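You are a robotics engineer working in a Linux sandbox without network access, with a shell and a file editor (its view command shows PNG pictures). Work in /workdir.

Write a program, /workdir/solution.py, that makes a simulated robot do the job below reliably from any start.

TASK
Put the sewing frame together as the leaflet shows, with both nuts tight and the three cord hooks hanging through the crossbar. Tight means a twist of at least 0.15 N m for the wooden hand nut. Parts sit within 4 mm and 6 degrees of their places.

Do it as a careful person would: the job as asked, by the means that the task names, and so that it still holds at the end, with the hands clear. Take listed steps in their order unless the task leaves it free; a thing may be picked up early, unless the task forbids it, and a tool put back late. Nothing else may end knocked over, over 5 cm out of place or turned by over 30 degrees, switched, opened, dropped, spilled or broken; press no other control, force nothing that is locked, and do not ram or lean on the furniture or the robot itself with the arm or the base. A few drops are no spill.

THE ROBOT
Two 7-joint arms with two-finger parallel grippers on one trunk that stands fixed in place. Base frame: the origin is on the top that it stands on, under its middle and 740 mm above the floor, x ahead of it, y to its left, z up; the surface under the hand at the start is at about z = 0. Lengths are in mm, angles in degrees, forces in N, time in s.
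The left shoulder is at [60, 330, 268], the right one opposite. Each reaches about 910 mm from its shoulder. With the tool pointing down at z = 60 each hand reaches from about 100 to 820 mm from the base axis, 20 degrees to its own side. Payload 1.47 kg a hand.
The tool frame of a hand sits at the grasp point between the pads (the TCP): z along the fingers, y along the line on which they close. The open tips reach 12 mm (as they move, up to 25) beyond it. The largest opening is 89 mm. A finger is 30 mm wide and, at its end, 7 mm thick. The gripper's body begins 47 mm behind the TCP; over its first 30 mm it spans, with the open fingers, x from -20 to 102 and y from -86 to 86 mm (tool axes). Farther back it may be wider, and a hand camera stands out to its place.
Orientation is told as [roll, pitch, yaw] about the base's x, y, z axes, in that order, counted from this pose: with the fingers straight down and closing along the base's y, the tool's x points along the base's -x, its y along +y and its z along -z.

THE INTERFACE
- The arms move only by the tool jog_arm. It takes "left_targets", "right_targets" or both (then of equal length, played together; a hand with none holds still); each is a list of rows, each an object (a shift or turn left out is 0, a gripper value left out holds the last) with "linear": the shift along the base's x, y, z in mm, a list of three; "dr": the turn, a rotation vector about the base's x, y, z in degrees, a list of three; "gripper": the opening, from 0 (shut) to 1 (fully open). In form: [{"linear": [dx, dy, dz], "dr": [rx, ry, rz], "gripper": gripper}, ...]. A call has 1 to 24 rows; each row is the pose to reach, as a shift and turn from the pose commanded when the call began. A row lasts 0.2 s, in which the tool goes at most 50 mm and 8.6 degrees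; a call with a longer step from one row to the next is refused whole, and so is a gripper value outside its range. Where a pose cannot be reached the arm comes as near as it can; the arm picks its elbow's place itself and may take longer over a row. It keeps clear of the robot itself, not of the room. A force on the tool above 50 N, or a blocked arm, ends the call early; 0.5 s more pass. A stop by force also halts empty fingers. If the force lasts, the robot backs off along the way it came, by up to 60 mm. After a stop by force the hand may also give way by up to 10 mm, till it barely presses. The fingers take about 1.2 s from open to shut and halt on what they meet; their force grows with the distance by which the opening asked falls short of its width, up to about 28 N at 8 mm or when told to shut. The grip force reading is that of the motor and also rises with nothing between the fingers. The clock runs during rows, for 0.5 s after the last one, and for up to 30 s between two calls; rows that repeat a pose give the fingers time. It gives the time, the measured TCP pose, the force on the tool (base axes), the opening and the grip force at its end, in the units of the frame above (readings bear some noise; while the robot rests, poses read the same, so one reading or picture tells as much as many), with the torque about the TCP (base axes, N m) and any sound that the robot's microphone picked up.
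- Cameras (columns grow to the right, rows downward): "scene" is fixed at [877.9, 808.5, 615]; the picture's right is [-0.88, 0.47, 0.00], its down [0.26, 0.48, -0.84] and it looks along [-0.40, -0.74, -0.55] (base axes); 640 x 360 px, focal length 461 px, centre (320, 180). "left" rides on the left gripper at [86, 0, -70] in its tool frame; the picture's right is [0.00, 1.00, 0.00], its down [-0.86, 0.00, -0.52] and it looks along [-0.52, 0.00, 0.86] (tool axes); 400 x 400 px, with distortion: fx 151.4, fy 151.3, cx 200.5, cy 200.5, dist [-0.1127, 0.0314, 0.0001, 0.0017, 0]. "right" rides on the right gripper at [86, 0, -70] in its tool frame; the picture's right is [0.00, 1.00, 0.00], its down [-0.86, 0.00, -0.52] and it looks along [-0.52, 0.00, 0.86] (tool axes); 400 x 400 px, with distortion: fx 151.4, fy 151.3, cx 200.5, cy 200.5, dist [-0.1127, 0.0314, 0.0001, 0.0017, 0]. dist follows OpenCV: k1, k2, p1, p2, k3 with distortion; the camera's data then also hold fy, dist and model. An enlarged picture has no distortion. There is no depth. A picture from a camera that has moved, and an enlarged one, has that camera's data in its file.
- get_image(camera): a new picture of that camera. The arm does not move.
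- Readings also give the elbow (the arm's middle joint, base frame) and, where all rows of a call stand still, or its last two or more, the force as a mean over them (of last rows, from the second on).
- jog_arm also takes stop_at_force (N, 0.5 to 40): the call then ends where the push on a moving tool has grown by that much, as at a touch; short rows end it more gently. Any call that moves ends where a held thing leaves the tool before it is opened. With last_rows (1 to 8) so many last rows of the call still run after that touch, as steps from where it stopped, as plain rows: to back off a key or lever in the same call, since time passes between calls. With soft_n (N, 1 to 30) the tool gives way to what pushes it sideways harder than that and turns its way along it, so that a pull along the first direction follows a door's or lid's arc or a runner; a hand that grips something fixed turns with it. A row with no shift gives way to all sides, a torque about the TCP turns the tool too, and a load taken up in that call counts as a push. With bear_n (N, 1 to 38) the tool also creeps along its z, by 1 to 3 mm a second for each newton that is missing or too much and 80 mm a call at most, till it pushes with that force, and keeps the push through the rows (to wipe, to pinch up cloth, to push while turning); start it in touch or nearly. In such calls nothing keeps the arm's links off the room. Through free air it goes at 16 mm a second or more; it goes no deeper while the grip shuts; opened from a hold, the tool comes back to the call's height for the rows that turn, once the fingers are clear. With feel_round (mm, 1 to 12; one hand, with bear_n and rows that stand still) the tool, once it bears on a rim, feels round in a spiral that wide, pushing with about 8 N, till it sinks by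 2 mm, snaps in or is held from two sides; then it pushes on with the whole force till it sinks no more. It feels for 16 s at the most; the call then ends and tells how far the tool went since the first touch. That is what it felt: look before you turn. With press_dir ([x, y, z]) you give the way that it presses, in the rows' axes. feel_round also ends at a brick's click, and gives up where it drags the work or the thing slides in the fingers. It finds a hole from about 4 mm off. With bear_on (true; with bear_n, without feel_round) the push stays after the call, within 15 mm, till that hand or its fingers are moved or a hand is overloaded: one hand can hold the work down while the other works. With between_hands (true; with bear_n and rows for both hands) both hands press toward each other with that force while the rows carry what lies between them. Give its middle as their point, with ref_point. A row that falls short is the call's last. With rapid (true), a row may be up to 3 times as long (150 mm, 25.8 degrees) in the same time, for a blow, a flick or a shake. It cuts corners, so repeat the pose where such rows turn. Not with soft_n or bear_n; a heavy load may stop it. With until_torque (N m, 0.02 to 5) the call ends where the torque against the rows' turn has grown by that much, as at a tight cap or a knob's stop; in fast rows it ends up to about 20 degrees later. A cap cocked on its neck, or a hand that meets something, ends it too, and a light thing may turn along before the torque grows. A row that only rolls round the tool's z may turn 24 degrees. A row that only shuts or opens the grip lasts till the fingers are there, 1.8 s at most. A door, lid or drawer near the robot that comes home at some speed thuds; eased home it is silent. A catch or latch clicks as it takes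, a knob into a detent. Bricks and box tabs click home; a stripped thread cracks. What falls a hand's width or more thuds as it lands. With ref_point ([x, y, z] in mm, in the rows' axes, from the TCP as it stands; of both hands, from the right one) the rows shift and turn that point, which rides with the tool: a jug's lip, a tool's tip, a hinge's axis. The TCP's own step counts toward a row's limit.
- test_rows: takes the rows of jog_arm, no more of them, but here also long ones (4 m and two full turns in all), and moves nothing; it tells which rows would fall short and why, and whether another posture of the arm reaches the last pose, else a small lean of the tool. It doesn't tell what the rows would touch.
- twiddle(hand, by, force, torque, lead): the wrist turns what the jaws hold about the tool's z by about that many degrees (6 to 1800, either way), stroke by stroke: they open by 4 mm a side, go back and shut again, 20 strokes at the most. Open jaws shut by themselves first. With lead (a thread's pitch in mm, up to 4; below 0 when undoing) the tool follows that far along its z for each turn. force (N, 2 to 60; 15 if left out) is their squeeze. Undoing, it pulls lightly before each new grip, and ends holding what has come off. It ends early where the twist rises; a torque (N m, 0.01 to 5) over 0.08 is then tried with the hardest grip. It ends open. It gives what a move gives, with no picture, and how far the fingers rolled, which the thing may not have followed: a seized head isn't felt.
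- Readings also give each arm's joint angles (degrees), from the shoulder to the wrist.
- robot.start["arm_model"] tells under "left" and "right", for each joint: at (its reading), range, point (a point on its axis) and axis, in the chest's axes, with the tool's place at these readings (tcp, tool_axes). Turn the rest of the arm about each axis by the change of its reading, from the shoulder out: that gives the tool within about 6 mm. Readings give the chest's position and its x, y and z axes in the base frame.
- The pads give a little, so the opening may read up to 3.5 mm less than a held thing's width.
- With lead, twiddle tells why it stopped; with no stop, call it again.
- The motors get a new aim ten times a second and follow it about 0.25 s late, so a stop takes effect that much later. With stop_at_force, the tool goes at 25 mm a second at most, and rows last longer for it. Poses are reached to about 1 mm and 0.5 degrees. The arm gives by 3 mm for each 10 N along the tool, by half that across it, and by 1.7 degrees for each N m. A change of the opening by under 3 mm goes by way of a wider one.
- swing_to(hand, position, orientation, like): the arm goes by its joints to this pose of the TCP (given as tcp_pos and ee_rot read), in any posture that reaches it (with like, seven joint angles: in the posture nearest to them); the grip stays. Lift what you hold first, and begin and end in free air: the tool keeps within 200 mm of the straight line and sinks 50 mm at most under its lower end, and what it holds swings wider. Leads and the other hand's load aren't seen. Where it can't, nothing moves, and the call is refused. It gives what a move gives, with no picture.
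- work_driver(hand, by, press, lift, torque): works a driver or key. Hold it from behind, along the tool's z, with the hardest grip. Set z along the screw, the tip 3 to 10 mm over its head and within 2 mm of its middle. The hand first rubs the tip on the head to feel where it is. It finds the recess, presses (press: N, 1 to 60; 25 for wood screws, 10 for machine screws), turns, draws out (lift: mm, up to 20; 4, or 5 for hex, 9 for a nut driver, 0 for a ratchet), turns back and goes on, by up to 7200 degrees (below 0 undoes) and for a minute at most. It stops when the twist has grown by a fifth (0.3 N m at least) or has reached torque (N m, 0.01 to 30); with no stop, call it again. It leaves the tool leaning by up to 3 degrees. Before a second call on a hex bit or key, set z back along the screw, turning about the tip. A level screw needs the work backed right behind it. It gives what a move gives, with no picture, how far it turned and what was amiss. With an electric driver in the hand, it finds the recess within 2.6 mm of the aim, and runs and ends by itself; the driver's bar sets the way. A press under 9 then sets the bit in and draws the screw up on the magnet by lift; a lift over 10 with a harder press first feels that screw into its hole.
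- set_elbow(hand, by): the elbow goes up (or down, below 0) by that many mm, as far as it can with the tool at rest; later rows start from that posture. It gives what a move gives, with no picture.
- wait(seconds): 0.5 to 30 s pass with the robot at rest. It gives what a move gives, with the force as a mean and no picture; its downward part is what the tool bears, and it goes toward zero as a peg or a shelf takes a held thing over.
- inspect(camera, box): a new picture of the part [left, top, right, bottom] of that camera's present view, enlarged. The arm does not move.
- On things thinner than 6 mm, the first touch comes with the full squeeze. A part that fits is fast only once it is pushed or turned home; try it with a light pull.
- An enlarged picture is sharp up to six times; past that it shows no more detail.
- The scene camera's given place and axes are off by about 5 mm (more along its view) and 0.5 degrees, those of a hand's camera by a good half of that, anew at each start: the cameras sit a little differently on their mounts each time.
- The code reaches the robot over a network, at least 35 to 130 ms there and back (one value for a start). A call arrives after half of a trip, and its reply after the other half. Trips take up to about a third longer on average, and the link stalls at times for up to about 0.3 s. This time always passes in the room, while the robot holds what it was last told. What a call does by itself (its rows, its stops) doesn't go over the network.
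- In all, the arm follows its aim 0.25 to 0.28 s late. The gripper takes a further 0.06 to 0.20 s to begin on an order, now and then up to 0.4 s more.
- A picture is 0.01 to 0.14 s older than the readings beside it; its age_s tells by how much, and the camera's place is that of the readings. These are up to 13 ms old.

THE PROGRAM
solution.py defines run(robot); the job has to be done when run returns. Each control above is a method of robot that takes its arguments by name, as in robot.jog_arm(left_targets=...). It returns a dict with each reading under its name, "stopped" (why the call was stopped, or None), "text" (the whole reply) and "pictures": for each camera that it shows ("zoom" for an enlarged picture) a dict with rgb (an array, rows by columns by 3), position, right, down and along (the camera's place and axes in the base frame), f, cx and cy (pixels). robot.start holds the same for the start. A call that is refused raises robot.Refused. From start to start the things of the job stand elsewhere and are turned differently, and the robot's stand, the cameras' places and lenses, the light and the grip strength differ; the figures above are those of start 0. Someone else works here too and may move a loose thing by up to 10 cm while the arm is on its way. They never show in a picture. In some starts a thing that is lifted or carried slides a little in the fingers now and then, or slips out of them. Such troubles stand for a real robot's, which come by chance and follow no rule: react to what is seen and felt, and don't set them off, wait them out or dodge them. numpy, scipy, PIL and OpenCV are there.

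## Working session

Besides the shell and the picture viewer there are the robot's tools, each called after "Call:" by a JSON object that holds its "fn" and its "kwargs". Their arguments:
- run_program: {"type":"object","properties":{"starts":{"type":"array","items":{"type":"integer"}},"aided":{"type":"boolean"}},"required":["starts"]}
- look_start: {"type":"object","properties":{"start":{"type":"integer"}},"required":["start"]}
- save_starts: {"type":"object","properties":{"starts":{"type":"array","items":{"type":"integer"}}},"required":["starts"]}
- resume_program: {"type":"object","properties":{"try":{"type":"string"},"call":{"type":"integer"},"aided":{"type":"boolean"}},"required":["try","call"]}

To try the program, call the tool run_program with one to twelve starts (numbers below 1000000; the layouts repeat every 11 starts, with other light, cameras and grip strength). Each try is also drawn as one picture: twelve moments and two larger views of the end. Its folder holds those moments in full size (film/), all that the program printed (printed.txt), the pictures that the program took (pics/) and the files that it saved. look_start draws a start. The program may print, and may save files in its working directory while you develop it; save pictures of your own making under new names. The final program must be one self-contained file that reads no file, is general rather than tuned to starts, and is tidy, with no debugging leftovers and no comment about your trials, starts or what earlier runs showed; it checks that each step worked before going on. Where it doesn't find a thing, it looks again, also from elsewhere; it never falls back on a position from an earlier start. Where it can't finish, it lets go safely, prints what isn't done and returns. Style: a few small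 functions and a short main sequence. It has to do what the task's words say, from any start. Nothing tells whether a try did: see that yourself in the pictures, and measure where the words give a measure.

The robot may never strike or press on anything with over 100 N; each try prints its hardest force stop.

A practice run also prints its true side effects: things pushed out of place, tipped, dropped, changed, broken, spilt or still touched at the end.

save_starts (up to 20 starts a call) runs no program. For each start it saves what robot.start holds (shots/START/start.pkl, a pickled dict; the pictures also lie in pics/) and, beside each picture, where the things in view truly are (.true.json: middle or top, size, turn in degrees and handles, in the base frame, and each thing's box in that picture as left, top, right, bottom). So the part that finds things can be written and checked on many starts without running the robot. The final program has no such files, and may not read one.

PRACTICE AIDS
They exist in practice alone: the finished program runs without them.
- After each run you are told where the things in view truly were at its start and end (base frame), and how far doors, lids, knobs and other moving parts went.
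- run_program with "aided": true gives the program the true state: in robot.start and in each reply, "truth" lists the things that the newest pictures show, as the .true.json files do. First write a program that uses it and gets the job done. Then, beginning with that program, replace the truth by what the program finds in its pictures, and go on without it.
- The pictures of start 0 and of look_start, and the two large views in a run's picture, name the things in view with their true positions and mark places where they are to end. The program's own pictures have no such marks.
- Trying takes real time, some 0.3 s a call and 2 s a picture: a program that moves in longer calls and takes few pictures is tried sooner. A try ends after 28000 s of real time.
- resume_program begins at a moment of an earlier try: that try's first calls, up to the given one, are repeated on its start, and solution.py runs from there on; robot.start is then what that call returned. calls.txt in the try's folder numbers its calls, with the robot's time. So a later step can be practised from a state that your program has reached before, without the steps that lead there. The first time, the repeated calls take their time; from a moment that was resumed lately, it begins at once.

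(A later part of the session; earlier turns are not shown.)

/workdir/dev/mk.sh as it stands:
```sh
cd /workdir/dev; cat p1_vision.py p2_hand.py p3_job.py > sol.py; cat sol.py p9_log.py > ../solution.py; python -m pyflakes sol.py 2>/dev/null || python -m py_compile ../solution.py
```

```bash
cd /workdir/dev; cat p1_vision.py
```

```text
"""Assemble the sewing frame in the leaflet's order, guided by the hand cameras and by touch.

Lengths are in mm and angles in degrees. A pose is a 4 x 4 matrix. A part's own frame has its
origin in the middle of its underside, z up and y along its length.
"""
from contextlib import suppress
from dataclasses import dataclass, field
from itertools import product

import cv2
import numpy as np
from numpy.linalg import inv, norm
from scipy import ndimage, optimize
from scipy.spatial.transform import Rotation

UP = np.array([0.0, 0.0, 1.0])


# ---------------------------------------------------------------- poses

def pose(xyz=(0, 0, 0), yaw=0.0, pitch=0.0, roll=0.0):
    T = np.eye(4)
    T[:3, :3] = Rotation.from_euler("xyz", [roll, pitch, yaw], degrees=True).as_matrix()
    T[:3, 3] = xyz
    return T


def tool_pose(xyz, yaw, pitch=0.0, roll=0.0):
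    """A hand's pose from its readings; the fingers point down when pitch and roll are 0."""
    return pose(xyz, yaw, pitch, roll) @ np.diag([-1.0, 1.0, -1.0, 1.0])


def nudged(T, step):
    """T shifted by step[:3] and turned about its origin by step[3:], both in the outer axes."""
    out = T.copy()
    out[:3, :3] = Rotation.from_rotvec(step[3:], degrees=True).as_matrix() @ T[:3, :3]
    out[:3, 3] += step[:3]
    return out


def step_to(A, B):
    """The step that nudges pose A onto pose B."""
    turn = Rotation.from_matrix(B[:3, :3] @ A[:3, :3].T).as_rotvec(degrees=True)
    return np.r_[B[:3, 3] - A[:3, 3], turn]


def raised(T, height):
    return pose(UP * height) @ T


def placed(T, points):
    return np.asarray(points, float) @ T[:3, :3].T + T[:3, 3]


def yaw_of(T):
    return np.degrees(np.arctan2(-T[0, 1], T[1, 1]))


def wrapped(angle, period=360.0):
    return (angle + period / 2) % period - period / 2


def unit(v):
    return v / np.maximum(norm(v, axis=-1, keepdims=True), 1e-9)


# ---------------------------------------------------------------- edge models of the parts
# A model has one row for each sample of an edge: point, tangent, the normals of the two faces
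# that meet there, and a flag for smooth surfaces, which show an edge only as an outline.

def edge(a, b, face, other, smooth=0, gap=3.0):
    a, b = np.array(a, float), np.array(b, float)
    count = max(1, round(norm(b - a) / gap))
    share = (np.arange(count) + 0.5) / count
    rest = np.r_[unit(b - a), face, other, smooth]
    return np.c_[a + np.outer(share, b - a), np.tile(rest, (count, 1))]


def rectangle(dx, dy, x=0.0, y=0.0):
    return np.array([(1, 1), (-1, 1), (-1, -1), (1, -1)]) * [dx / 2, dy / 2] + [x, y]


def polygon(radius, sides, y=0.0):
    angle = np.arange(sides) * 2 * np.pi / sides
    return radius * np.c_[np.cos(angle), np.sin(angle)] + [0, y]


def circle(radius, y=0.0):
    sides = int(16 + 2 * radius)
    return polygon(radius / np.cos(np.pi / sides), sides, y)


def rim(corners, z, face=UP, gap=3.0):
    """A level outline, between a level face and the walls round it."""
    return np.vstack([edge([*a, z], [*b, z], face, unit(np.r_[b[1] - a[1], a[0] - b[0], 0]), gap=gap)
                      for a, b in zip(corners, np.roll(corners, -1, axis=0))])


def slab(width, length, z, face=UP):
    """The outline of a long block, with its short ends sampled closely."""
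    a, b, c, d = np.c_[rectangle(width, length), np.full(4, z)]
    return np.vstack([edge(p, q, face, unit(np.cross(q - p, UP)), gap=norm(q - p) / count)
                      for p, q, count in [(a, b, 10), (b, c, 30), (c, d, 10), (d, a, 30)]])


def hole(corners, z, gap=2.0):
    rows = rim(corners, z, gap=gap)
    rows[:, 9:12] = UP
    return rows


def ridges(corners, low, high):
    """The upright edges of a prism."""
    walls = rim(corners, 0, gap=np.inf)[:, 9:12]
    return np.vstack([edge([*c, low], [*c, high], walls[i - 1], walls[i]) for i, c in enumerate(corners)])


def flanks(corners, height):
    """The lower and upright edges of a prism."""
    return [rim(corners, 0, -UP, gap=5), ridges(corners, 0, height)]


def tube(a, b, radius, gap=3.0, flare=0.0):
    """A round rod whose axis is square to x, and whose radius grows by `flare` from a to b."""
    side = np.cross(unit(np.subtract(b, a, dtype=float)), [1, 0, 0])
    ring = [c * np.array([1, 0, 0]) + s * side for c, s in polygon(1, 72)]
    return np.vstack([edge(a + radius * ring[i - 1], b + (radius + flare) * ring[i - 1], ring[i - 2] + ring[i - 1],
                           ring[i - 1] + ring[i], 1, gap) for i in range(len(ring))])


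def turned(*profile):
    """A piece turned on the lathe, from its heights and radii."""
    walls = [tube(UP * z, UP * top, r, 2.5, end - r) for (z, r), (top, end) in zip(profile, profile[1:])]
    (foot, lower), (head, upper) = profile[0], profile[-1]
    return np.vstack([*walls, rim(circle(lower), foot, -UP), rim(circle(upper), head)])


def carried(T, rows):
    """A model moved to pose T."""
    return np.c_[placed(T, rows[:, :3]), (rows[:, 3:12].reshape(-1, 3) @ T[:3, :3].T).reshape(-1, 9), rows[:, 12]]


def box(size):
    return np.array(list(product((-0.5, 0.5), (-0.5, 0.5), (0, 1)))) * size


# Colours, as ranges of hue (degrees) and of chroma.
WOOD, BROWN, RED = ((24, 58), (15, 255)), ((5, 62), (8, 110)), ((-10, 23), (25, 255))
BLACK, BRASS = ((-180, 80), (0, 48)), ((34, 66), (25, 255))


@dataclass(eq=False)
class Kind:
    name: str
    size: tuple             # the box round it
    rest: float             # height of its underside where it is laid out
    period: float           # turn after which it looks the same from above, 0 if round
    top: np.ndarray         # level edges that are seen from above
    tint: tuple             # its colour ...
    probes: list            # ... at these points
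    sides: list = field(default_factory=list)       # further edges
    hidden: list = field(default_factory=list)      # edges that show once it is out of its holder
    details: list = field(default_factory=list)     # groups of points that deserve a close look
    least: float = 0.5      # the lowest score in a search that is worth a closer fit ...
    sure: float = 0.45      # ... and the lowest score of that fit that counts as a find
    solid: list = None      # boxes inside it, which hide what lies behind
    holds: "Kind" = None    # what stands or hangs in it ...
    holes: tuple = ()       # ... at these places along its length
    stands: "Kind" = None   # for a part on its side: its kind when it stands ...
    frame: np.ndarray = None    # ... and the pose of that kind's frame in its own

    def __post_init__(self):
        self.solid = self.solid or [box(np.subtract(self.size, 3)) + 1.5 * UP]
        for y in self.holes:
            self.top = np.vstack([self.top, carried(pose((0, y, self.holds.rest - self.rest)), self.holds.top)])
        self.edges = np.vstack([self.top, *self.sides])


BOARD_TOP, BED_TOP = 12.0, 36.0
ROW_X, POST_Y, SLOT_Y = 35.0, 112.0, 50.0       # the bed's row of holes, the crossbar's slots
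GROOVE_DEPTH, TENON, SHOULDER, POST_LENGTH, PITCH = 9.0, 28.0, 163.5, 210.0, 1.75
COLLAR_HEIGHT, BAR_HEIGHT, NUT_HEIGHT, HOOK_DROP, HOOK_LENGTH = 11.0, 14.0, 16.0, 49.0, 61.0
HEXAGON = polygon(33.9 / np.sqrt(3), 6)
TENON_CORNERS = np.array([placed(pose(yaw=turn), (8, y, 0))[:2] for turn in range(0, 360, 90) for y in (-6.8, 6.8)])
HOOK_WIRE = np.array([(0, y, z) for y, z in [(0, 49), (0, 18), (4.6, 13.4), (6.5, 8.6), (4.6, 3.8), (0, 1.8),
                                             (-4.6, 3.8), (-6.5, 8.6)]])
POST_TIP = np.vstack([rim(circle(3.5), POST_LENGTH, gap=1.5), tube((0, 0, 190), (0, 0, 204), 5.7, 1.5)])

BED = Kind("frame bed", (130, 274, BED_TOP), BOARD_TOP, 360,
           np.vstack([rim(rectangle(130, 274), BED_TOP, gap=6),
                      hole(rectangle(12.9, 159.2, ROW_X), BED_TOP, gap=5),
                      *[hole(rectangle(16.4, 16.4, ROW_X, y), BED_TOP) for y in (-POST_Y, POST_Y)]]),
           WOOD, [(x, y, BED_TOP) for x in (-55, -15, 55) for y in (-80, 0, 80)],
           [rim(rectangle(130, 274), 0, -UP, gap=12)], least=0.25, sure=0.33)
STRIP = Kind("fence strip", (12, 158, 22), BOARD_TOP, 180, slab(11.7, 157.4, 22),
             BROWN, [(0, y, 22) for y in (-70, -35, 0, 35, 70)],
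             [slab(11.7, 157.4, 0, -UP), ridges(rectangle(11.7, 157.4), 0, 22)])
POST = Kind("upright", (28, 28, POST_LENGTH), 16.0, 0,
            np.vstack([rim(circle(3.5), POST_LENGTH), rim(circle(12), SHOULDER), rim(circle(14), TENON + 6)]),
            WOOD, [(0, 0, z) for z in (50, 80, 110, 140, 170, 200)],
            [tube((0, 0, 45), (0, 0, 145), 9.5, 5), tube((0, 0, 168), (0, 0, 203), 5.7),
             rim(circle(14), TENON, -UP), rim(circle(12), SHOULDER - 4, -UP), rim(circle(6), POST_LENGTH - 6)],
            hidden=[rim(TENON_CORNERS, 1.1, -UP, gap=0.8), ridges(TENON_CORNERS, 2, 14)],
            details=[box((28, 28, 35)), box((24, 24, 20)) + UP * 155], least=0.25,
            solid=[box((13.4, 13.4, 130)) + UP * 33, box((19.5, 19.5, 4)) + UP * TENON])
COLLAR = Kind("collar", (36, 36, COLLAR_HEIGHT), BOARD_TOP, 0,
              np.vstack([rim(circle(18), COLLAR_HEIGHT), hole(circle(6.5), COLLAR_HEIGHT)]),
              BLACK, [(*p, COLLAR_HEIGHT) for p in polygon(12, 6)], [rim(circle(18), 0, -UP)], least=0.4,
              solid=[box((25, 25, 9)) + UP])
BAR = Kind("crossbar", (26, 262, BAR_HEIGHT), 20.0, 180,
           np.vstack([rim(rectangle(26, 262), BAR_HEIGHT, gap=5),
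                      *[hole(circle(6.65, y), BAR_HEIGHT) for y in (-POST_Y, POST_Y)],
                      *[hole(rectangle(6.6, 22.4, 0, y), BAR_HEIGHT, 2.5) for y in (-SLOT_Y, 0, SLOT_Y)]]),
           WOOD, [(0, y, BAR_HEIGHT) for y in (-125, -80, -25, 25, 80, 125)],
           flanks(rectangle(26, 262), BAR_HEIGHT), least=0.35, sure=0.36)
NUT = Kind("hand nut", (39, 34, NUT_HEIGHT), BOARD_TOP, 60,
           np.vstack([rim(HEXAGON, NUT_HEIGHT, gap=2.5), hole(circle(6.3), NUT_HEIGHT)]),
           RED, [(*p, NUT_HEIGHT) for p in polygon(12, 6)],
           flanks(HEXAGON, NUT_HEIGHT), least=0.35, solid=[box((24, 24, 14)) + UP])
HOOK = Kind("cord hook", (20, 20, HOOK_LENGTH), 27.0, 0, rim(circle(9.8), HOOK_LENGTH),
            BRASS, [(*p, HOOK_LENGTH) for p in polygon(6, 6)],
            [rim(circle(9.8), HOOK_DROP, -UP), tube((0, 0, HOOK_DROP), (0, 0, HOOK_LENGTH), 10, 2)],
            hidden=[tube(a, b, 1.8, 1.5) for a, b in zip(HOOK_WIRE, HOOK_WIRE[1:])], least=0.4,
            solid=[box((13, 13, 10)) + UP * 50])
RACK = Kind("hook rack", (30, 150, 64), BOARD_TOP, 180, slab(30, 150, 64),
            BROWN, [(0, y, 64) for y in (-68, -22, 22, 68)], least=0.35, holds=HOOK, holes=(-45, 0, 45))
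STAND = Kind("stand", (44, 140, 32), BOARD_TOP, 180, slab(44, 140, 32),
             BROWN, [(x, y, 32) for x in (-15, 15) for y in (-62, 0, 62)], least=0.25, holds=POST, holes=(-40, 40))


def laid(kind, size, period, frame, edges, rest=BOARD_TOP):
    """A kind of part as it lies on its side."""
    edges = carried(frame, np.vstack(edges))
    one, two = edges[:, 8] > 0.01, edges[:, 11] > 0.01
    top = edges[np.where(edges[:, 12] > 0, one != two, one | two) & (abs(edges[:, 5]) < 0.6)]
    top[:, 2] = np.round(top[:, 2] / 12) * 12
    side = Kind(kind.name, size, rest, period, top, kind.tint, placed(frame, kind.probes) * (0.5, 0.9, 1),
                least=0.25, sure=0.36, stands=kind, frame=frame)
    side.edges = edges
    return side


LYING_STRIP = laid(STRIP, (22, 158, 12), 180, pose((-11, 0, 5.9), pitch=90), [STRIP.edges])
LYING_BAR = laid(BAR, (14, 262, 26), 180, pose((-7, 0, 13), pitch=90), [BAR.edges], BAR.rest)
LYING_POST = laid(POST, (28, POST_LENGTH, 26), 360, pose((0, -105, 14), roll=-90.5),
                  [turned((0, 9), (TENON, 9)), turned((SHOULDER, 5.7), (204, 5.7), (POST_LENGTH, 3.5)),
                   turned((TENON, 14), (34, 14), (41, 9.5), (151, 9.5), (158, 12), (SHOULDER, 12))])
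LYING_HOOKS = [laid(HOOK, (20, HOOK_LENGTH, 22), 360, pose((0, -30, 2), roll=-81) @ pose(yaw=turn),
                    [HOOK.edges, *HOOK.hidden]) for turn in (90, -90)]
LYING = [LYING_STRIP, LYING_POST, *LYING_HOOKS, LYING_BAR]


# ---------------------------------------------------------------- seeing

class View:
    """A picture. `mount` is the camera's error: a step in its own axes."""

    def __init__(self, picture, mount):
        self.picture, self.mount, self.told = picture, mount, camera_pose(picture)
        self.rgb = picture["rgb"].astype(np.float32)
        self.solids = []    # poses and boxes of what is in the way
        self.own = []       # boxes inside the part that is looked at
        self.blots = np.zeros(self.rgb.shape[:2], np.uint8)

    def camera(self):
        return self.told @ nudged(np.eye(4), self.mount)

    def project(self, points):
        p, local = self.picture, placed(inv(self.camera()), points)
        xy = local[..., :2] / np.maximum(local[..., 2:], 1.0)
        return lens(p, xy) - 0.5

    def scale(self, point):
        """Pixels for each mm at this point."""
        return self.picture["f"] / max(placed(inv(self.camera()), point)[2], 20.0)

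    def shows(self, points, solids=()):
        """Which points lie in the picture with nothing known in front of them."""
        uv, eye = self.project(points), self.camera()[:3, 3]
        inside = np.all((uv > 3) & (uv < np.array(self.rgb.shape[1::-1]) - 4), axis=-1)
        inside[inside] = self.blots[tuple(uv[inside].round().astype(int).T[::-1])] == 0
        for T, corners in [*self.solids, *solids]:
            start = placed(inv(T), eye)
            ray = placed(inv(T), np.asarray(points)[inside]) - start + 1e-6
            a, b = (corners[0] - start) / ray, (corners[-1] - start) / ray
            enter, leave = np.minimum(a, b).max(axis=-1), np.maximum(a, b).min(axis=-1)
            inside[inside] = ~((enter < leave) & (enter < 1) & (leave > 0))
        return inside

    def visible(self, edges, T):
        """The rows of a model that can be seen with the part at pose T."""
        ray = placed(inv(T), self.camera()[:3, 3]) - edges[:, :3]
        one, two = (ray * edges[:, 6:9]).sum(axis=1) > 0, (ray * edges[:, 9:12]).sum(axis=1) > 0
        edges = edges[np.where(edges[:, 12] > 0, one != two, one | two)]
        return edges[self.shows(placed(T, edges[:, :3]), [(T, corners) for corners in self.own])]

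    def blot(self, edges, T):
        """Leave the edges of a known part out of account."""
        rows = carried(T, self.visible(edges, T))
        ends = np.stack([self.project(rows[:, :3] + reach * rows[:, 3:6]) for reach in (-3, 3)], axis=1)
        cv2.polylines(self.blots, ends.round().astype(np.int32), False, 1, int(3 * self.scale(T[:3, 3])) + 2)

    def sample(self, uv, image=None):
        """Values of the picture, or of a map of it, at these pixels."""
        image = self.rgb if image is None else image
        flat = uv.reshape(-1, 2).astype(np.float32)
        grid = np.pad(flat, ((0, -len(flat) % 512 or 512), (0, 0))).reshape(-1, 512, 2)
        values = cv2.remap(image, grid, None, cv2.INTER_LINEAR, borderMode=cv2.BORDER_REPLICATE)
        return values.reshape(-1, image.shape[2])[:len(flat)].reshape(*uv.shape[:-1], -1)


def camera_pose(picture):
    T = pose(picture["position"])
    T[:3, :3] = Rotation.from_matrix(np.c_[picture["right"], picture["down"], picture["along"]]).as_matrix()
    return T


def lens(picture, xy):
    """Pixels for directions x / z, y / z in a camera's axes."""
    if picture.get("dist") is not None:
        k1, k2, p1, p2, k3 = picture["dist"]
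        x, y = xy[..., :1], xy[..., 1:]
        r2 = x * x + y * y
        skew = np.concatenate([2 * p1 * x * y + p2 * (r2 + 2 * x * x), p1 * (r2 + 2 * y * y) + 2 * p2 * x * y], -1)
        xy = xy * (1 + r2 * (k1 + r2 * (k2 + r2 * k3))) + skew
    return xy * picture["f"] + [picture["cx"], picture["cy"]]


def edge_field(rgb, blur):
    """Each pixel's edge direction as a doubled angle, of length near 1 on any clear edge."""
    image = cv2.GaussianBlur(np.log(rgb + 15), (0, 0), blur)
    gx, gy = [cv2.Sobel(image, cv2.CV_32F, dx, 1 - dx) * (blur / 8) for dx in (1, 0)]
    xx, yy, xy = (gx * gx).sum(axis=2), (gy * gy).sum(axis=2), (gx * gy).sum(axis=2)
    return np.dstack([yy - xx, -2 * xy]) / (xx + yy + 0.05 ** 2)[..., None]


def doubled(direction):
    x, y = np.moveaxis(unit(direction), -1, 0)
    return np.stack([x * x - y * y, 2 * x * y], axis=-1)


def trace(view, edges, T, reach):
    """Follow a model's visible edges in the picture, up to `reach` mm from where they are expected.

    Gives the model's points, the pixels found, the normals there and which points showed an edge.
    """
    edges = view.visible(edges, T)
    points = edges[:, :3]
    if not len(points):
        return points, np.zeros((0, 2)), np.zeros((0, 2)), np.zeros(0, bool)
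    uv = view.project(placed(T, points))
    along = unit(view.project(placed(T, points + 0.1 * edges[:, 3:6])) - uv)
    across = along[:, ::-1] * [-1, 1]
    band = max(reach * view.scale(placed(T, points.mean(axis=0))), 1.5)
    offsets = np.arange(-band - 3, band + 3.01, 0.25)
    line = uv[:, None] + offsets[:, None] * across[:, None]
    profile = np.mean([view.sample(line + k * along[:, None]) for k in (-1.5, 0, 1.5)], axis=0)
    slope = norm(ndimage.gaussian_filter1d(profile, 3.5, axis=1, order=1), axis=2) * 4
    strength = slope / (2.0 + 0.015 * profile.mean(axis=2))
    peak = (slope == ndimage.maximum_filter1d(slope, 7, axis=1)) & (abs(offsets) <= band) & (strength > 0.8)
    merit = peak * strength / (strength + 3) * np.exp(-(offsets / band) ** 2)
    return points, uv + offsets[merit.argmax(axis=1), None] * across, across, merit.max(axis=1) > 0


def misses(view, T, traced):
    points, found, across, seen = traced
    return ((view.project(placed(T, points[seen])) - found[seen]) * across[seen]).sum(axis=1)


def agreement(views, edges, T):
    """The share of a model's visible edges that the pictures bear out."""
    seen = np.concatenate([trace(view, edges, T, 0.4)[3] for view in views])
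    return seen.sum() / max(len(seen), 15)


def refine(views, edges, T, spread, reaches=(2.5, 1.2, 0.6, 0.4), axes=np.eye(4)):
    """Fit a model's pose to the pictures; `spread` is how far each step in `axes` may plausibly go."""
    spread, start = np.array(spread, float), inv(axes) @ T
    free, step = spread > 0, np.zeros(6)

    def moved(values):
        step[free] = values
        return axes @ nudged(start, step)

    def errors(values):
        at = moved(values)
        return np.concatenate([misses(view, at, t) for view, t in zip(views, traces)] + [3 * values / spread[free]])

    for reach in reaches:
        traces = [trace(view, edges, T, reach) for view in views]
        T = moved(optimize.least_squares(errors, step[free], loss="soft_l1", f_scale=0.5, max_nfev=12).x)
    return T


def match(views, edges, poses, blur):
    """How well a model's edges, blurred by so many mm, lie along the pictures' at each of some nearby poses."""
    poses, total, count = np.array(poses), np.zeros(len(poses)), 0
    middle = poses[len(poses) // 2]
    for view in views:
        rows = view.visible(edges, middle)
        if not len(rows):
            continue
        rows = rows[::len(rows) // 150 + 1]
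        strokes = edge_field(view.rgb, max(1.0, blur * view.scale(placed(middle, rows[:, :3].mean(axis=0)))))
        uv, ahead = [view.project(np.einsum("nij,kj->nki", poses[:, :3, :3], p) + poses[:, None, :3, 3])
                     for p in (rows[:, :3], rows[:, :3] + 0.1 * rows[:, 3:6])]
        total += (view.sample(uv, strokes) * doubled(ahead - uv)).sum(axis=(1, 2))
        count += len(rows)
    return total / max(count, 15)


def best_of(views, edges, poses, blur=1.0):
    scores = match(views, edges, poses, blur)
    return poses[np.argmax(scores) if scores.any() else len(poses) // 2]


def settle(views, kind, T):
    """Fit a part that may be tilted or at another height, by drawing poses ever closer round the best ones."""
    rng, middle, rolls = np.random.default_rng(0), pose(UP * kind.size[2] / 2), kind.period < 360
    ray = unit(placed(T, middle[:3, 3]) - views[0].camera()[:3, 3])

    def moved(step):
        return pose(ray * step[6]) @ T @ nudged(middle, step[:6]) @ inv(middle)

    mean, spread = np.zeros(7), np.diag(np.r_[1.5 + 0.04 * np.array(kind.size), 6, 6 * rolls, 6, 12] ** 2)
    for blur in np.geomspace(2.5, 0.6, 12):
        steps = rng.multivariate_normal(mean, spread, 200)
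        best = steps[np.argsort(-match(views, kind.edges, [moved(step) for step in steps], blur))[:20]]
        mean, spread = best.mean(axis=0), 0.4 * spread + 0.6 * np.cov(best.T)
    return refine(views, kind.edges, moved(mean), (3, 3, 3, 2, 2 * rolls, 2), (1.2, 0.7, 0.4), T)


def has_tint(view, kind, T):
    points = placed(T, kind.probes)
    rgb = view.sample(view.project(points))[view.shows(points)]
    (low, high), (pale, vivid) = kind.tint
    chroma = np.ptp(rgb, axis=1)
    hue = np.degrees(np.arctan2(np.sqrt(3) * (rgb[:, 1] - rgb[:, 2]), rgb @ (2, -1, -1))) * (chroma > 7)
    return len(rgb) > 1 and np.mean((low <= hue) & (hue <= high) & (pale <= chroma) & (chroma <= vivid)) >= 0.5


def has_ends(views, kind, T):
    """Whether the ends of a strip or bar show, since any long edge may pass for its sides."""
    ends = kind.edges[abs(kind.edges[:, 1]) > kind.size[1] / 2 - 1]
    return kind.period != 180 or match(views, ends, [T], 0.4)[0] > 0.35


def sweep(view, kind, z, centre, half, cell=1.5):
    """Likely poses of a kind of part, standing level at height z within a square, the best first."""
    ticks = np.arange(-half, half + cell, cell)
    xs, ys = np.meshgrid(centre[0] + ticks, centre[1] + ticks)
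    fields = {}
    for level in np.unique(kind.top[:, 2]):
        points = np.dstack([xs, ys, np.full_like(xs, z + level)])
        smooth = cv2.GaussianBlur(view.rgb, (0, 0), max(0.3, 0.4 * cell * view.scale([*centre[:2], z + level])))
        fields[level] = edge_field(view.sample(view.project(points), smooth), 0.9) * view.shows(points)[..., None]
    radius = int(norm(kind.top[:, :2], axis=1).max() / cell) + 2
    turns = np.arange(0, kind.period, 120 / radius) if kind.period else [0.0]
    best, best_turn = np.full(xs.shape, -1.0), np.zeros(xs.shape)
    for turn in turns:
        score = 0.0
        for level, strokes in fields.items():
            rows, spin = kind.top[kind.top[:, 2] == level], pose(yaw=turn)
            column, row = np.round(placed(spin, rows[:, :3])[:, :2] / cell + radius).astype(int).T
            stamp = np.zeros((2 * radius + 1, 2 * radius + 1, 2), np.float32)
            np.add.at(stamp, (row, column), doubled(placed(spin, rows[:, 3:6])[:, :2]) / len(kind.top))
            for c in (0, 1):
                score = score + cv2.filter2D(strokes[..., c].copy(), -1, stamp[..., c].copy(),
                                             borderType=cv2.BORDER_CONSTANT)
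        best_turn[score > best] = turn
        best = np.maximum(best, score)
    peaks = np.argwhere((best == ndimage.maximum_filter(best, 9)) & (best > 0.25))
    peaks = sorted(map(tuple, peaks), key=lambda at: -best[at])
    return [(best[at], pose([xs[at], ys[at], z], best_turn[at])) for at in peaks[:25]]
```

```bash
cd /workdir/dev; mkdir -p old37; cp p1_vision.py p2_hand.py p3_job.py p9_log.py old37/; sh mk.sh; tail -5 ../solution.py
```

```text
    t0 = _time.process_time(); _S['rng'] = np.random.default_rng(int(sum(p['rgb'].sum() for p in robot.start.get('pictures', {}).values())))
    try: _run(_Robot(robot))
    except Exception: _p(traceback.format_exc()); print(traceback.format_exc()[-100:])
    _p('end cpu', _time.process_time() - t0); print('end', _S['t'])
    pickle.dump(_L, open('log.pkl', 'wb'))
```

Call:
{"fn": "run_program", "kwargs": {"starts": [79,80,81,82,83,84,85,86,87,88,89,90], "aided": false}}

```text
start 79: the program ran to its end; ended at 2585 s after 870 calls; force stops 0; side effects: sewing hook2 on the floor; picture: runs/037_start79/film.png
truly, at the start (base frame, mm): upright middle [388.0, -258.0, 121.0], turned 90.0 degrees; upright middle [388.0, -178.0, 121.0], turned 90.0 degrees; collar middle [513.0, -258.0, 18.0], turned 90.0 degrees; collar middle [513.0, -178.0, 18.0], turned 90.0 degrees; crossbar middle [538.0, 27.0, 27.0], turned 90.0 degrees; cord hook middle [353.0, 227.0, 57.0], turned 90.0 degrees; cord hook middle [353.0, 272.0, 57.0], turned 90.0 degrees; cord hook middle [353.0, 317.0, 57.0], turned 90.0 degrees; fence strip middle [538.0, 272.0, 23.0], turned 90.0 degrees; wooden hand nut middle [453.0, 232.0, 20.0], turned 90.0 degrees; wooden hand nut middle [453.0, 312.0, 20.0], turned 90.0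 degrees; frame bed middle [398.0, 27.0, 30.0], turned 90.0 degrees; leaflet middle [171.0, 10.0, 133.0], turned 87.0 degrees; green work board middle [448.0, 27.0, 38.0], turned 90.0 degrees
truly, at the end (base frame, mm): upright middle [433.0, -85.0, 125.0], turned 89.0 degrees; upright middle [434.0, 139.0, 125.0], turned 88.0 degrees; collar middle [433.0, -84.0, 188.0], turned 88.0 degrees; collar middle [433.0, 139.0, 188.0], turned 106.0 degrees; crossbar middle [434.0, 26.0, 201.0], turned 90.0 degrees; cord hook middle [434.0, -24.0, 189.0], turned 90.0 degrees; cord hook middle [435.0, 25.0, 189.0], turned 90.0 degrees; cord hook middle [355.0, 343.0, -733.0], turned -165.0 degrees; fence strip middle [434.0, 26.0, 50.0], turned 90.0 degrees; wooden hand nut middle [433.0, -85.0, 216.0], turned 137.0 degrees; wooden hand nut middle [434.0, 139.0, 216.0], turned 77.0 degrees; blue paste cloth middle [268.0, 670.0, 27.0]
Trying again: the cord hook slipped out of the fingers.
Trying again: the cord hook slipped out of the fingers.
Trying again: the cord hook is nowhere to be seen.
Trying again: the cord hook is nowhere to be seen.
Trying again: the cord hook is nowhere to be seen.
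Trying again: the cord hook is nowhere to be seen.
Trying again: the cord hook is nowhere to be seen.
Giving up: the cord hook could not be put in its place. Not done: cord hook
end 2585.2

start 80: the program ran to its end; ended at 962 s after 416 calls; force stops 0; side effects: none; picture: runs/037_start80/film.png
truly, at the start (base frame, mm): upright middle [388.0, -258.0, 121.0], turned 90.0 degrees; upright middle [388.0, -178.0, 121.0], turned 90.0 degrees; collar middle [513.0, -258.0, 18.0], turned 90.0 degrees; collar middle [513.0, -178.0, 18.0], turned 90.0 degrees; crossbar middle [538.0, 27.0, 27.0], turned 90.0 degrees; cord hook middle [353.0, 227.0, 57.0], turned 90.0 degrees; cord hook middle [353.0, 272.0, 57.0], turned 90.0 degrees; cord hook middle [353.0, 317.0, 57.0], turned 90.0 degrees; fence strip middle [538.0, 272.0, 23.0], turned 90.0 degrees; wooden hand nut middle [453.0, 232.0, 20.0], turned 90.0 degrees; wooden hand nut middle [453.0, 312.0, 20.0], turned 90.0 degrees; frame bed middle [398.0, 27.0, 30.0], turned 90.0 degrees; leaflet middle [175.0, 22.0, 133.0], turned 90.0 degrees; green work board middle [448.0, 27.0, 38.0], turned 90.0 degrees
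truly, at the end (base frame, mm): upright middle [433.0, -85.0, 125.0], turned 89.0 degrees; upright middle [433.0, 139.0, 125.0], turned 88.0 degrees; collar middle [433.0, -85.0, 188.0], turned 87.0 degrees; collar middle [433.0, 138.0, 188.0], turned 90.0 degrees; crossbar middle [433.0, 26.0, 201.0], turned 90.0 degrees; cord hook middle [434.0, -25.0, 189.0], turned 90.0 degrees; cord hook middle [433.0, 27.0, 189.0], turned 90.0 degrees; cord hook middle [433.0, 78.0, 189.0], turned 90.0 degrees; fence strip middle [433.0, 27.0, 50.0], turned 90.0 degrees; wooden hand nut middle [433.0, -85.0, 216.0], turned 137.0 degrees; wooden hand nut middle [433.0, 139.0, 216.0], turned 74.0 degrees; blue paste cloth middle [268.0, 670.0, 27.0]
end 962.4

start 81: the program ran to its end; ended at 989 s after 397 calls; force stops 0; side effects: none; picture: runs/037_start81/film.png
truly, at the start (base frame, mm): upright middle [388.0, -258.0, 121.0], turned 90.0 degrees; upright middle [388.0, -178.0, 121.0], turned 90.0 degrees; collar middle [513.0, -258.0, 18.0], turned 90.0 degrees; collar middle [513.0, -178.0, 18.0], turned 90.0 degrees; crossbar middle [538.0, 27.0, 27.0], turned 90.0 degrees; cord hook middle [353.0, 227.0, 57.0], turned 90.0 degrees; cord hook middle [353.0, 272.0, 57.0], turned 90.0 degrees; cord hook middle [353.0, 317.0, 57.0], turned 90.0 degrees; fence strip middle [538.0, 272.0, 23.0], turned 90.0 degrees; wooden hand nut middle [453.0, 232.0, 20.0], turned 90.0 degrees; wooden hand nut middle [453.0, 312.0, 20.0], turned 90.0 degrees; frame bed middle [398.0, 27.0, 30.0], turned 90.0 degrees; green work board middle [448.0, 27.0, 38.0], turned 90.0 degrees; leaflet middle [173.0, 7.0, 133.0], turned 91.0 degrees
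truly, at the end (base frame, mm): upright middle [433.0, -85.0, 125.0], turned 90.0 degrees; upright middle [433.0, 139.0, 125.0], turned 88.0 degrees; collar middle [433.0, -84.0, 188.0], turned 89.0 degrees; collar middle [433.0, 139.0, 188.0], turned 89.0 degrees; crossbar middle [433.0, 27.0, 201.0], turned 90.0 degrees; cord hook middle [434.0, -23.0, 189.0], turned 97.0 degrees; cord hook middle [433.0, 26.0, 189.0], turned 91.0 degrees; cord hook middle [434.0, 77.0, 189.0], turned 91.0 degrees; fence strip middle [433.0, 27.0, 50.0], turned 90.0 degrees; wooden hand nut middle [433.0, -85.0, 216.0], turned 15.0 degrees; wooden hand nut middle [433.0, 139.0, 216.0], turned 76.0 degrees; blue paste cloth middle [268.0, 670.0, 27.0]
Trying again: the cord hook slipped out of the fingers.
end 988.9

start 82: the program ran to its end; ended at 883 s after 376 calls; force stops 0; side effects: none; picture: runs/037_start82/film.png
truly, at the start (base frame, mm): upright middle [388.0, -358.0, 121.0], turned 90.0 degrees; upright middle [388.0, -278.0, 121.0], turned 90.0 degrees; collar middle [513.0, -358.0, 18.0], turned 90.0 degrees; collar middle [513.0, -278.0, 18.0], turned 90.0 degrees; crossbar middle [538.0, -73.0, 27.0], turned 90.0 degrees; cord hook middle [353.0, 127.0, 57.0], turned 90.0 degrees; cord hook middle [353.0, 172.0, 57.0], turned 90.0 degrees; cord hook middle [353.0, 217.0, 57.0], turned 90.0 degrees; fence strip middle [538.0, 172.0, 23.0], turned 90.0 degrees; wooden hand nut middle [453.0, 132.0, 20.0], turned 90.0 degrees; wooden hand nut middle [453.0, 212.0, 20.0], turned 90.0 degrees; leaflet middle [185.0, 45.0, 133.0], turned 90.0 degrees; frame bed middle [398.0, -73.0, 30.0], turned 90.0 degrees; green work board middle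 [448.0, -73.0, 38.0], turned 90.0 degrees
truly, at the end (base frame, mm): upright middle [433.0, -185.0, 125.0], turned 89.0 degrees; upright middle [433.0, 39.0, 125.0], turned 88.0 degrees; collar middle [434.0, -184.0, 188.0], turned 87.0 degrees; collar middle [434.0, 38.0, 188.0], turned 91.0 degrees; crossbar middle [433.0, -74.0, 201.0], turned 90.0 degrees; cord hook middle [433.0, -122.0, 189.0], turned 90.0 degrees; cord hook middle [433.0, -73.0, 189.0], turned 90.0 degrees; cord hook middle [434.0, -23.0, 189.0], turned 90.0 degrees; fence strip middle [433.0, -73.0, 50.0], turned 90.0 degrees; wooden hand nut middle [433.0, -185.0, 216.0], turned 135.0 degrees; wooden hand nut middle [433.0, 39.0, 216.0], turned 73.0 degrees; blue paste cloth middle [268.0, 570.0, 27.0]; rag tray middle [163.0, 582.0, 7.0], turned 90.0 degrees
end 883.1

start 83: the program ran to its end; ended at 903 s after 376 calls; force stops 0; side effects: none; picture: runs/037_start83/film.png
truly, at the start (base frame, mm): upright middle [388.0, -258.0, 121.0], turned 90.0 degrees; upright middle [388.0, -178.0, 121.0], turned 90.0 degrees; collar middle [513.0, -258.0, 18.0], turned 90.0 degrees; collar middle [513.0, -178.0, 18.0], turned 90.0 degrees; crossbar middle [538.0, 27.0, 27.0], turned 90.0 degrees; cord hook middle [353.0, 227.0, 57.0], turned 90.0 degrees; cord hook middle [353.0, 272.0, 57.0], turned 90.0 degrees; cord hook middle [353.0, 317.0, 57.0], turned 90.0 degrees; fence strip middle [538.0, 272.0, 23.0], turned 90.0 degrees; wooden hand nut middle [453.0, 232.0, 20.0], turned 90.0 degrees; wooden hand nut middle [453.0, 312.0, 20.0], turned 90.0 degrees; frame bed middle [398.0, 27.0, 30.0], turned 90.0 degrees; green work board middle [448.0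, 27.0, 38.0], turned 90.0 degrees; leaflet middle [168.0, 15.0, 133.0], turned 93.0 degrees
truly, at the end (base frame, mm): upright middle [433.0, -85.0, 125.0], turned 89.0 degrees; upright middle [433.0, 139.0, 125.0], turned 88.0 degrees; collar middle [433.0, -84.0, 188.0], turned 89.0 degrees; collar middle [434.0, 138.0, 188.0], turned 92.0 degrees; crossbar middle [433.0, 27.0, 201.0], turned 90.0 degrees; cord hook middle [433.0, -22.0, 189.0], turned 90.0 degrees; cord hook middle [433.0, 27.0, 189.0], turned 90.0 degrees; cord hook middle [434.0, 77.0, 189.0], turned 90.0 degrees; fence strip middle [433.0, 27.0, 50.0], turned 90.0 degrees; wooden hand nut middle [433.0, -85.0, 216.0], turned 16.0 degrees; wooden hand nut middle [433.0, 139.0, 216.0], turned 77.0 degrees; blue paste cloth middle [268.0, 670.0, 27.0]
end 903.1

start 84: the program ran to its end; ended at 925 s after 377 calls; force stops 0; side effects: none; picture: runs/037_start84/film.png
truly, at the start (base frame, mm): upright middle [388.0, -358.0, 121.0], turned 90.0 degrees; upright middle [388.0, -278.0, 121.0], turned 90.0 degrees; collar middle [513.0, -358.0, 18.0], turned 90.0 degrees; collar middle [513.0, -278.0, 18.0], turned 90.0 degrees; crossbar middle [538.0, -73.0, 27.0], turned 90.0 degrees; cord hook middle [353.0, 127.0, 57.0], turned 90.0 degrees; cord hook middle [353.0, 172.0, 57.0], turned 90.0 degrees; cord hook middle [353.0, 217.0, 57.0], turned 90.0 degrees; fence strip middle [538.0, 172.0, 23.0], turned 90.0 degrees; wooden hand nut middle [453.0, 132.0, 20.0], turned 90.0 degrees; wooden hand nut middle [453.0, 212.0, 20.0], turned 90.0 degrees; frame bed middle [398.0, -73.0, 30.0], turned 90.0 degrees; green work board middle [448.0, -73.0, 38.0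], turned 90.0 degrees; leaflet middle [161.0, 40.0, 133.0], turned 89.0 degrees
truly, at the end (base frame, mm): upright middle [433.0, -185.0, 125.0], turned 89.0 degrees; upright middle [433.0, 39.0, 125.0], turned 88.0 degrees; collar middle [433.0, -184.0, 188.0], turned 88.0 degrees; collar middle [433.0, 38.0, 188.0], turned 91.0 degrees; crossbar middle [433.0, -73.0, 201.0], turned 90.0 degrees; cord hook middle [433.0, -124.0, 189.0], turned 90.0 degrees; cord hook middle [434.0, -74.0, 189.0], turned 90.0 degrees; cord hook middle [433.0, -24.0, 189.0], turned 90.0 degrees; fence strip middle [433.0, -73.0, 50.0], turned 90.0 degrees; wooden hand nut middle [433.0, -185.0, 216.0], turned 137.0 degrees; wooden hand nut middle [433.0, 39.0, 216.0], turned 76.0 degrees; blue paste cloth middle [268.0, 570.0, 27.0]; rag tray middle [163.0, 582.0, 7.0], turned 90.0 degrees
end 925.0

start 85: the program ran to its end; ended at 911 s after 406 calls; force stops 0; side effects: none; picture: runs/037_start85/film.png
truly, at the start (base frame, mm): upright middle [388.0, -358.0, 121.0], turned 90.0 degrees; upright middle [388.0, -278.0, 121.0], turned 90.0 degrees; collar middle [513.0, -358.0, 18.0], turned 90.0 degrees; collar middle [513.0, -278.0, 18.0], turned 90.0 degrees; crossbar middle [538.0, -73.0, 27.0], turned 90.0 degrees; cord hook middle [353.0, 127.0, 57.0], turned 90.0 degrees; cord hook middle [353.0, 172.0, 57.0], turned 90.0 degrees; cord hook middle [353.0, 217.0, 57.0], turned 90.0 degrees; fence strip middle [538.0, 172.0, 23.0], turned 90.0 degrees; wooden hand nut middle [453.0, 132.0, 20.0], turned 90.0 degrees; wooden hand nut middle [453.0, 212.0, 20.0], turned 90.0 degrees; frame bed middle [398.0, -73.0, 30.0], turned 90.0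 degrees; green work board middle [448.0, -73.0, 38.0], turned 90.0 degrees; leaflet middle [159.0, -23.0, 133.0], turned 90.0 degrees
truly, at the end (base frame, mm): upright middle [433.0, -185.0, 125.0], turned 90.0 degrees; upright middle [433.0, 39.0, 125.0], turned 89.0 degrees; collar middle [433.0, -184.0, 188.0], turned 88.0 degrees; collar middle [433.0, 39.0, 188.0], turned 91.0 degrees; crossbar middle [433.0, -73.0, 201.0], turned 90.0 degrees; cord hook middle [433.0, -124.0, 189.0], turned 90.0 degrees; cord hook middle [434.0, -73.0, 189.0], turned 90.0 degrees; cord hook middle [432.0, -23.0, 189.0], turned 90.0 degrees; fence strip middle [433.0, -72.0, 50.0], turned 90.0 degrees; wooden hand nut middle [433.0, -185.0, 216.0], turned 16.0 degrees; wooden hand nut middle [433.0, 39.0, 216.0], turned 76.0 degrees; blue paste cloth middle [267.0, 570.0, 27.0]; rag tray middle [163.0, 582.0, 7.0], turned 90.0 degrees
end 911.4

start 86: the program ran to its end; ended at 907 s after 393 calls; force stops 0; side effects: none; picture: runs/037_start86/film.png
truly, at the start (base frame, mm): upright middle [388.0, -258.0, 121.0], turned 90.0 degrees; upright middle [388.0, -178.0, 121.0], turned 90.0 degrees; collar middle [513.0, -258.0, 18.0], turned 90.0 degrees; collar middle [513.0, -178.0, 18.0], turned 90.0 degrees; crossbar middle [538.0, 27.0, 27.0], turned 90.0 degrees; cord hook middle [353.0, 227.0, 57.0], turned 90.0 degrees; cord hook middle [353.0, 272.0, 57.0], turned 90.0 degrees; cord hook middle [353.0, 317.0, 57.0], turned 90.0 degrees; fence strip middle [538.0, 272.0, 23.0], turned 90.0 degrees; wooden hand nut middle [453.0, 232.0, 20.0], turned 90.0 degrees; wooden hand nut middle [453.0, 312.0, 20.0], turned 90.0 degrees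; frame bed middle [398.0, 27.0, 30.0], turned 90.0 degrees; leaflet middle [181.0, 45.0, 133.0], turned 90.0 degrees; green work board middle [448.0, 27.0, 38.0], turned 90.0 degrees
truly, at the end (base frame, mm): upright middle [433.0, -85.0, 125.0], turned 89.0 degrees; upright middle [433.0, 139.0, 125.0], turned 88.0 degrees; collar middle [433.0, -86.0, 188.0], turned 88.0 degrees; collar middle [433.0, 139.0, 188.0], turned 89.0 degrees; crossbar middle [433.0, 26.0, 201.0], turned 90.0 degrees; cord hook middle [434.0, -24.0, 189.0], turned 90.0 degrees; cord hook middle [434.0, 26.0, 189.0], turned 90.0 degrees; cord hook middle [433.0, 76.0, 189.0], turned 90.0 degrees; fence strip middle [433.0, 26.0, 50.0], turned 90.0 degrees; wooden hand nut middle [433.0, -85.0, 216.0], turned 136.0 degrees; wooden hand nut middle [433.0, 139.0, 216.0], turned 77.0 degrees; blue paste cloth middle [268.0, 670.0, 27.0]
end 906.8

start 87: the program ran to its end; ended at 1026 s after 621 calls; force stops 0; side effects: none; picture: runs/037_start87/film.png
truly, at the start (base frame, mm): upright middle [388.0, -158.0, 121.0], turned 90.0 degrees; upright middle [388.0, -78.0, 121.0], turned 90.0 degrees; collar middle [513.0, -158.0, 18.0], turned 90.0 degrees; collar middle [513.0, -78.0, 18.0], turned 90.0 degrees; crossbar middle [538.0, 127.0, 27.0], turned 90.0 degrees; cord hook middle [353.0, 327.0, 57.0], turned 90.0 degrees; cord hook middle [353.0, 372.0, 57.0], turned 90.0 degrees; cord hook middle [353.0, 417.0, 57.0], turned 90.0 degrees; fence strip middle [538.0, 372.0, 23.0], turned 90.0 degrees; wooden hand nut middle [453.0, 332.0, 20.0], turned 90.0 degrees; wooden hand nut middle [453.0, 412.0, 20.0], turned 90.0 degrees; leaflet middle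 [174.0, 23.0, 133.0], turned 91.0 degrees; frame bed middle [398.0, 127.0, 30.0], turned 90.0 degrees; green work board middle [448.0, 127.0, 38.0], turned 90.0 degrees
truly, at the end (base frame, mm): upright middle [448.0, 14.0, 125.0], turned 90.0 degrees; upright middle [449.0, 238.0, 125.0], turned 90.0 degrees; collar middle [542.0, -160.0, 18.0], turned 105.0 degrees; collar middle [515.0, 43.0, 18.0], turned 136.0 degrees; crossbar middle [571.0, 127.0, 24.0], turned 105.0 degrees; cord hook middle [364.0, 324.0, 57.0], turned 91.0 degrees; cord hook middle [363.0, 369.0, 57.0], turned 91.0 degrees; cord hook middle [362.0, 414.0, 57.0], turned 91.0 degrees; fence strip middle [448.0, 126.0, 50.0], turned 90.0 degrees; wooden hand nut middle [463.0, 330.0, 20.0], turned 91.0 degrees; wooden hand nut middle [462.0, 410.0, 20.0], turned 91.0 degrees; frame bed middle [414.0, 127.0, 30.0], turned 90.0 degrees; green work board middle [462.0, 125.0, 38.0], turned 91.0 degrees
Trying again: the upright does not go into its place.
Trying again: the collar slipped out of the fingers.
Trying again: the left hand did not get there: None.
Trying again: there is no room to grip the collar.
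Trying again: there is no room to grip the collar.
Trying again: the collar does not go into its place.
Trying again: the collar does not go into its place.
Trying again: the collar does not go into its place.
Giving up: the collar could not be put in its place. Not done: collar, collar, crossbar, hand nut, hand nut, cord hook, cord hook, cord hook
end 1025.5

start 88: the program ran to its end; ended at 1023 s after 438 calls; force stops 0; side effects: none; picture: runs/037_start88/film.png
truly, at the start (base frame, mm): upright middle [388.0, -158.0, 121.0], turned 90.0 degrees; upright middle [388.0, -78.0, 121.0], turned 90.0 degrees; collar middle [513.0, -158.0, 18.0], turned 90.0 degrees; collar middle [513.0, -78.0, 18.0], turned 90.0 degrees; crossbar middle [538.0, 127.0, 27.0], turned 90.0 degrees; cord hook middle [353.0, 327.0, 57.0], turned 90.0 degrees; cord hook middle [353.0, 372.0, 57.0], turned 90.0 degrees; cord hook middle [353.0, 417.0, 57.0], turned 90.0 degrees; fence strip middle [538.0, 372.0, 23.0], turned 90.0 degrees; wooden hand nut middle [453.0, 332.0, 20.0], turned 90.0 degrees; wooden hand nut middle [453.0, 412.0, 20.0], turned 90.0 degrees; leaflet middle [180.0, 4.0, 133.0], turned 90.0 degrees; frame bed middle [398.0, 127.0, 30.0], turned 90.0 degrees; green work board middle [448.0, 127.0, 38.0], turned 90.0 degrees
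truly, at the end (base frame, mm): upright middle [433.0, 15.0, 125.0], turned 89.0 degrees; upright middle [433.0, 239.0, 125.0], turned 89.0 degrees; collar middle [433.0, 16.0, 188.0], turned 88.0 degrees; collar middle [433.0, 239.0, 188.0], turned 103.0 degrees; crossbar middle [433.0, 127.0, 201.0], turned 90.0 degrees; cord hook middle [433.0, 79.0, 189.0], turned 90.0 degrees; cord hook middle [433.0, 128.0, 189.0], turned 92.0 degrees; cord hook middle [433.0, 177.0, 189.0], turned 95.0 degrees; fence strip middle [433.0, 127.0, 50.0], turned 90.0 degrees; wooden hand nut middle [433.0, 15.0, 216.0], turned 136.0 degrees; wooden hand nut middle [433.0, 239.0, 216.0], turned 78.0 degrees; frame bed middle [398.0, 127.0, 30.0], turned 90.0 degrees; green work board middle [448.0, 127.0, 38.0], turned 90.0 degrees
Trying again: the cord hook slipped out of the fingers.
end 1023.4

start 89: the program ran to its end; ended at 878 s after 363 calls; force stops 0; side effects: none; picture: runs/037_start89/film.png
truly, at the start (base frame, mm): upright middle [388.0, -358.0, 121.0], turned 90.0 degrees; upright middle [388.0, -278.0, 121.0], turned 90.0 degrees; collar middle [513.0, -358.0, 18.0], turned 90.0 degrees; collar middle [513.0, -278.0, 18.0], turned 90.0 degrees; crossbar middle [538.0, -73.0, 27.0], turned 90.0 degrees; cord hook middle [353.0, 127.0, 57.0], turned 90.0 degrees; cord hook middle [353.0, 172.0, 57.0], turned 90.0 degrees; cord hook middle [353.0, 217.0, 57.0], turned 90.0 degrees; fence strip middle [538.0, 172.0, 23.0], turned 90.0 degrees; wooden hand nut middle [453.0, 132.0, 20.0], turned 90.0 degrees; wooden hand nut middle [453.0, 212.0, 20.0], turned 90.0 degrees; leaflet middle [171.0, 26.0, 133.0], turned 90.0 degrees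; frame bed middle [398.0, -73.0, 30.0], turned 90.0 degrees; green work board middle [448.0, -73.0, 38.0], turned 90.0 degrees
truly, at the end (base frame, mm): upright middle [433.0, -185.0, 125.0], turned 89.0 degrees; upright middle [433.0, 39.0, 125.0], turned 88.0 degrees; collar middle [434.0, -185.0, 188.0], turned 89.0 degrees; collar middle [433.0, 39.0, 188.0], turned 88.0 degrees; crossbar middle [433.0, -73.0, 201.0], turned 90.0 degrees; cord hook middle [434.0, -123.0, 189.0], turned 90.0 degrees; cord hook middle [434.0, -72.0, 189.0], turned 90.0 degrees; cord hook middle [433.0, -24.0, 189.0], turned 90.0 degrees; fence strip middle [434.0, -73.0, 50.0], turned 90.0 degrees; wooden hand nut middle [433.0, -185.0, 216.0], turned 137.0 degrees; wooden hand nut middle [433.0, 39.0, 216.0], turned 76.0 degrees; blue paste cloth middle [268.0, 570.0, 27.0]; rag tray middle [163.0, 582.0, 7.0], turned 90.0 degrees
end 877.9

start 90: the program ran to its end; ended at 1032 s after 416 calls; force stops 0; side effects: none; picture: runs/037_start90/film.png
truly, at the start (base frame, mm): upright middle [388.0, -258.0, 121.0], turned 90.0 degrees; upright middle [388.0, -178.0, 121.0], turned 90.0 degrees; collar middle [513.0, -258.0, 18.0], turned 90.0 degrees; collar middle [513.0, -178.0, 18.0], turned 90.0 degrees; crossbar middle [538.0, 27.0, 27.0], turned 90.0 degrees; cord hook middle [353.0, 227.0, 57.0], turned 90.0 degrees; cord hook middle [353.0, 272.0, 57.0], turned 90.0 degrees; cord hook middle [353.0, 317.0, 57.0], turned 90.0 degrees; fence strip middle [538.0, 272.0, 23.0], turned 90.0 degrees; wooden hand nut middle [453.0, 232.0, 20.0], turned 90.0 degrees; wooden hand nut middle [453.0, 312.0, 20.0], turned 90.0 degrees; frame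 bed middle [398.0, 27.0, 30.0], turned 90.0 degrees; leaflet middle [171.0, 10.0, 133.0], turned 87.0 degrees; green work board middle [448.0, 27.0, 38.0], turned 90.0 degrees
truly, at the end (base frame, mm): upright middle [433.0, -85.0, 125.0], turned 89.0 degrees; upright middle [433.0, 139.0, 125.0], turned 88.0 degrees; collar middle [433.0, -85.0, 188.0], turned 90.0 degrees; collar middle [433.0, 139.0, 188.0], turned 90.0 degrees; crossbar middle [433.0, 26.0, 201.0], turned 90.0 degrees; cord hook middle [433.0, -23.0, 189.0], turned 90.0 degrees; cord hook middle [434.0, 27.0, 189.0], turned 90.0 degrees; cord hook middle [433.0, 76.0, 189.0], turned 90.0 degrees; fence strip middle [433.0, 27.0, 50.0], turned 90.0 degrees; wooden hand nut middle [433.0, -85.0, 216.0], turned 138.0 degrees; wooden hand nut middle [433.0, 139.0, 216.0], turned 75.0 degrees; blue paste cloth middle [268.0, 670.0, 27.0]
Trying again: the cord hook slipped out of the fingers.
end 1031.5
```

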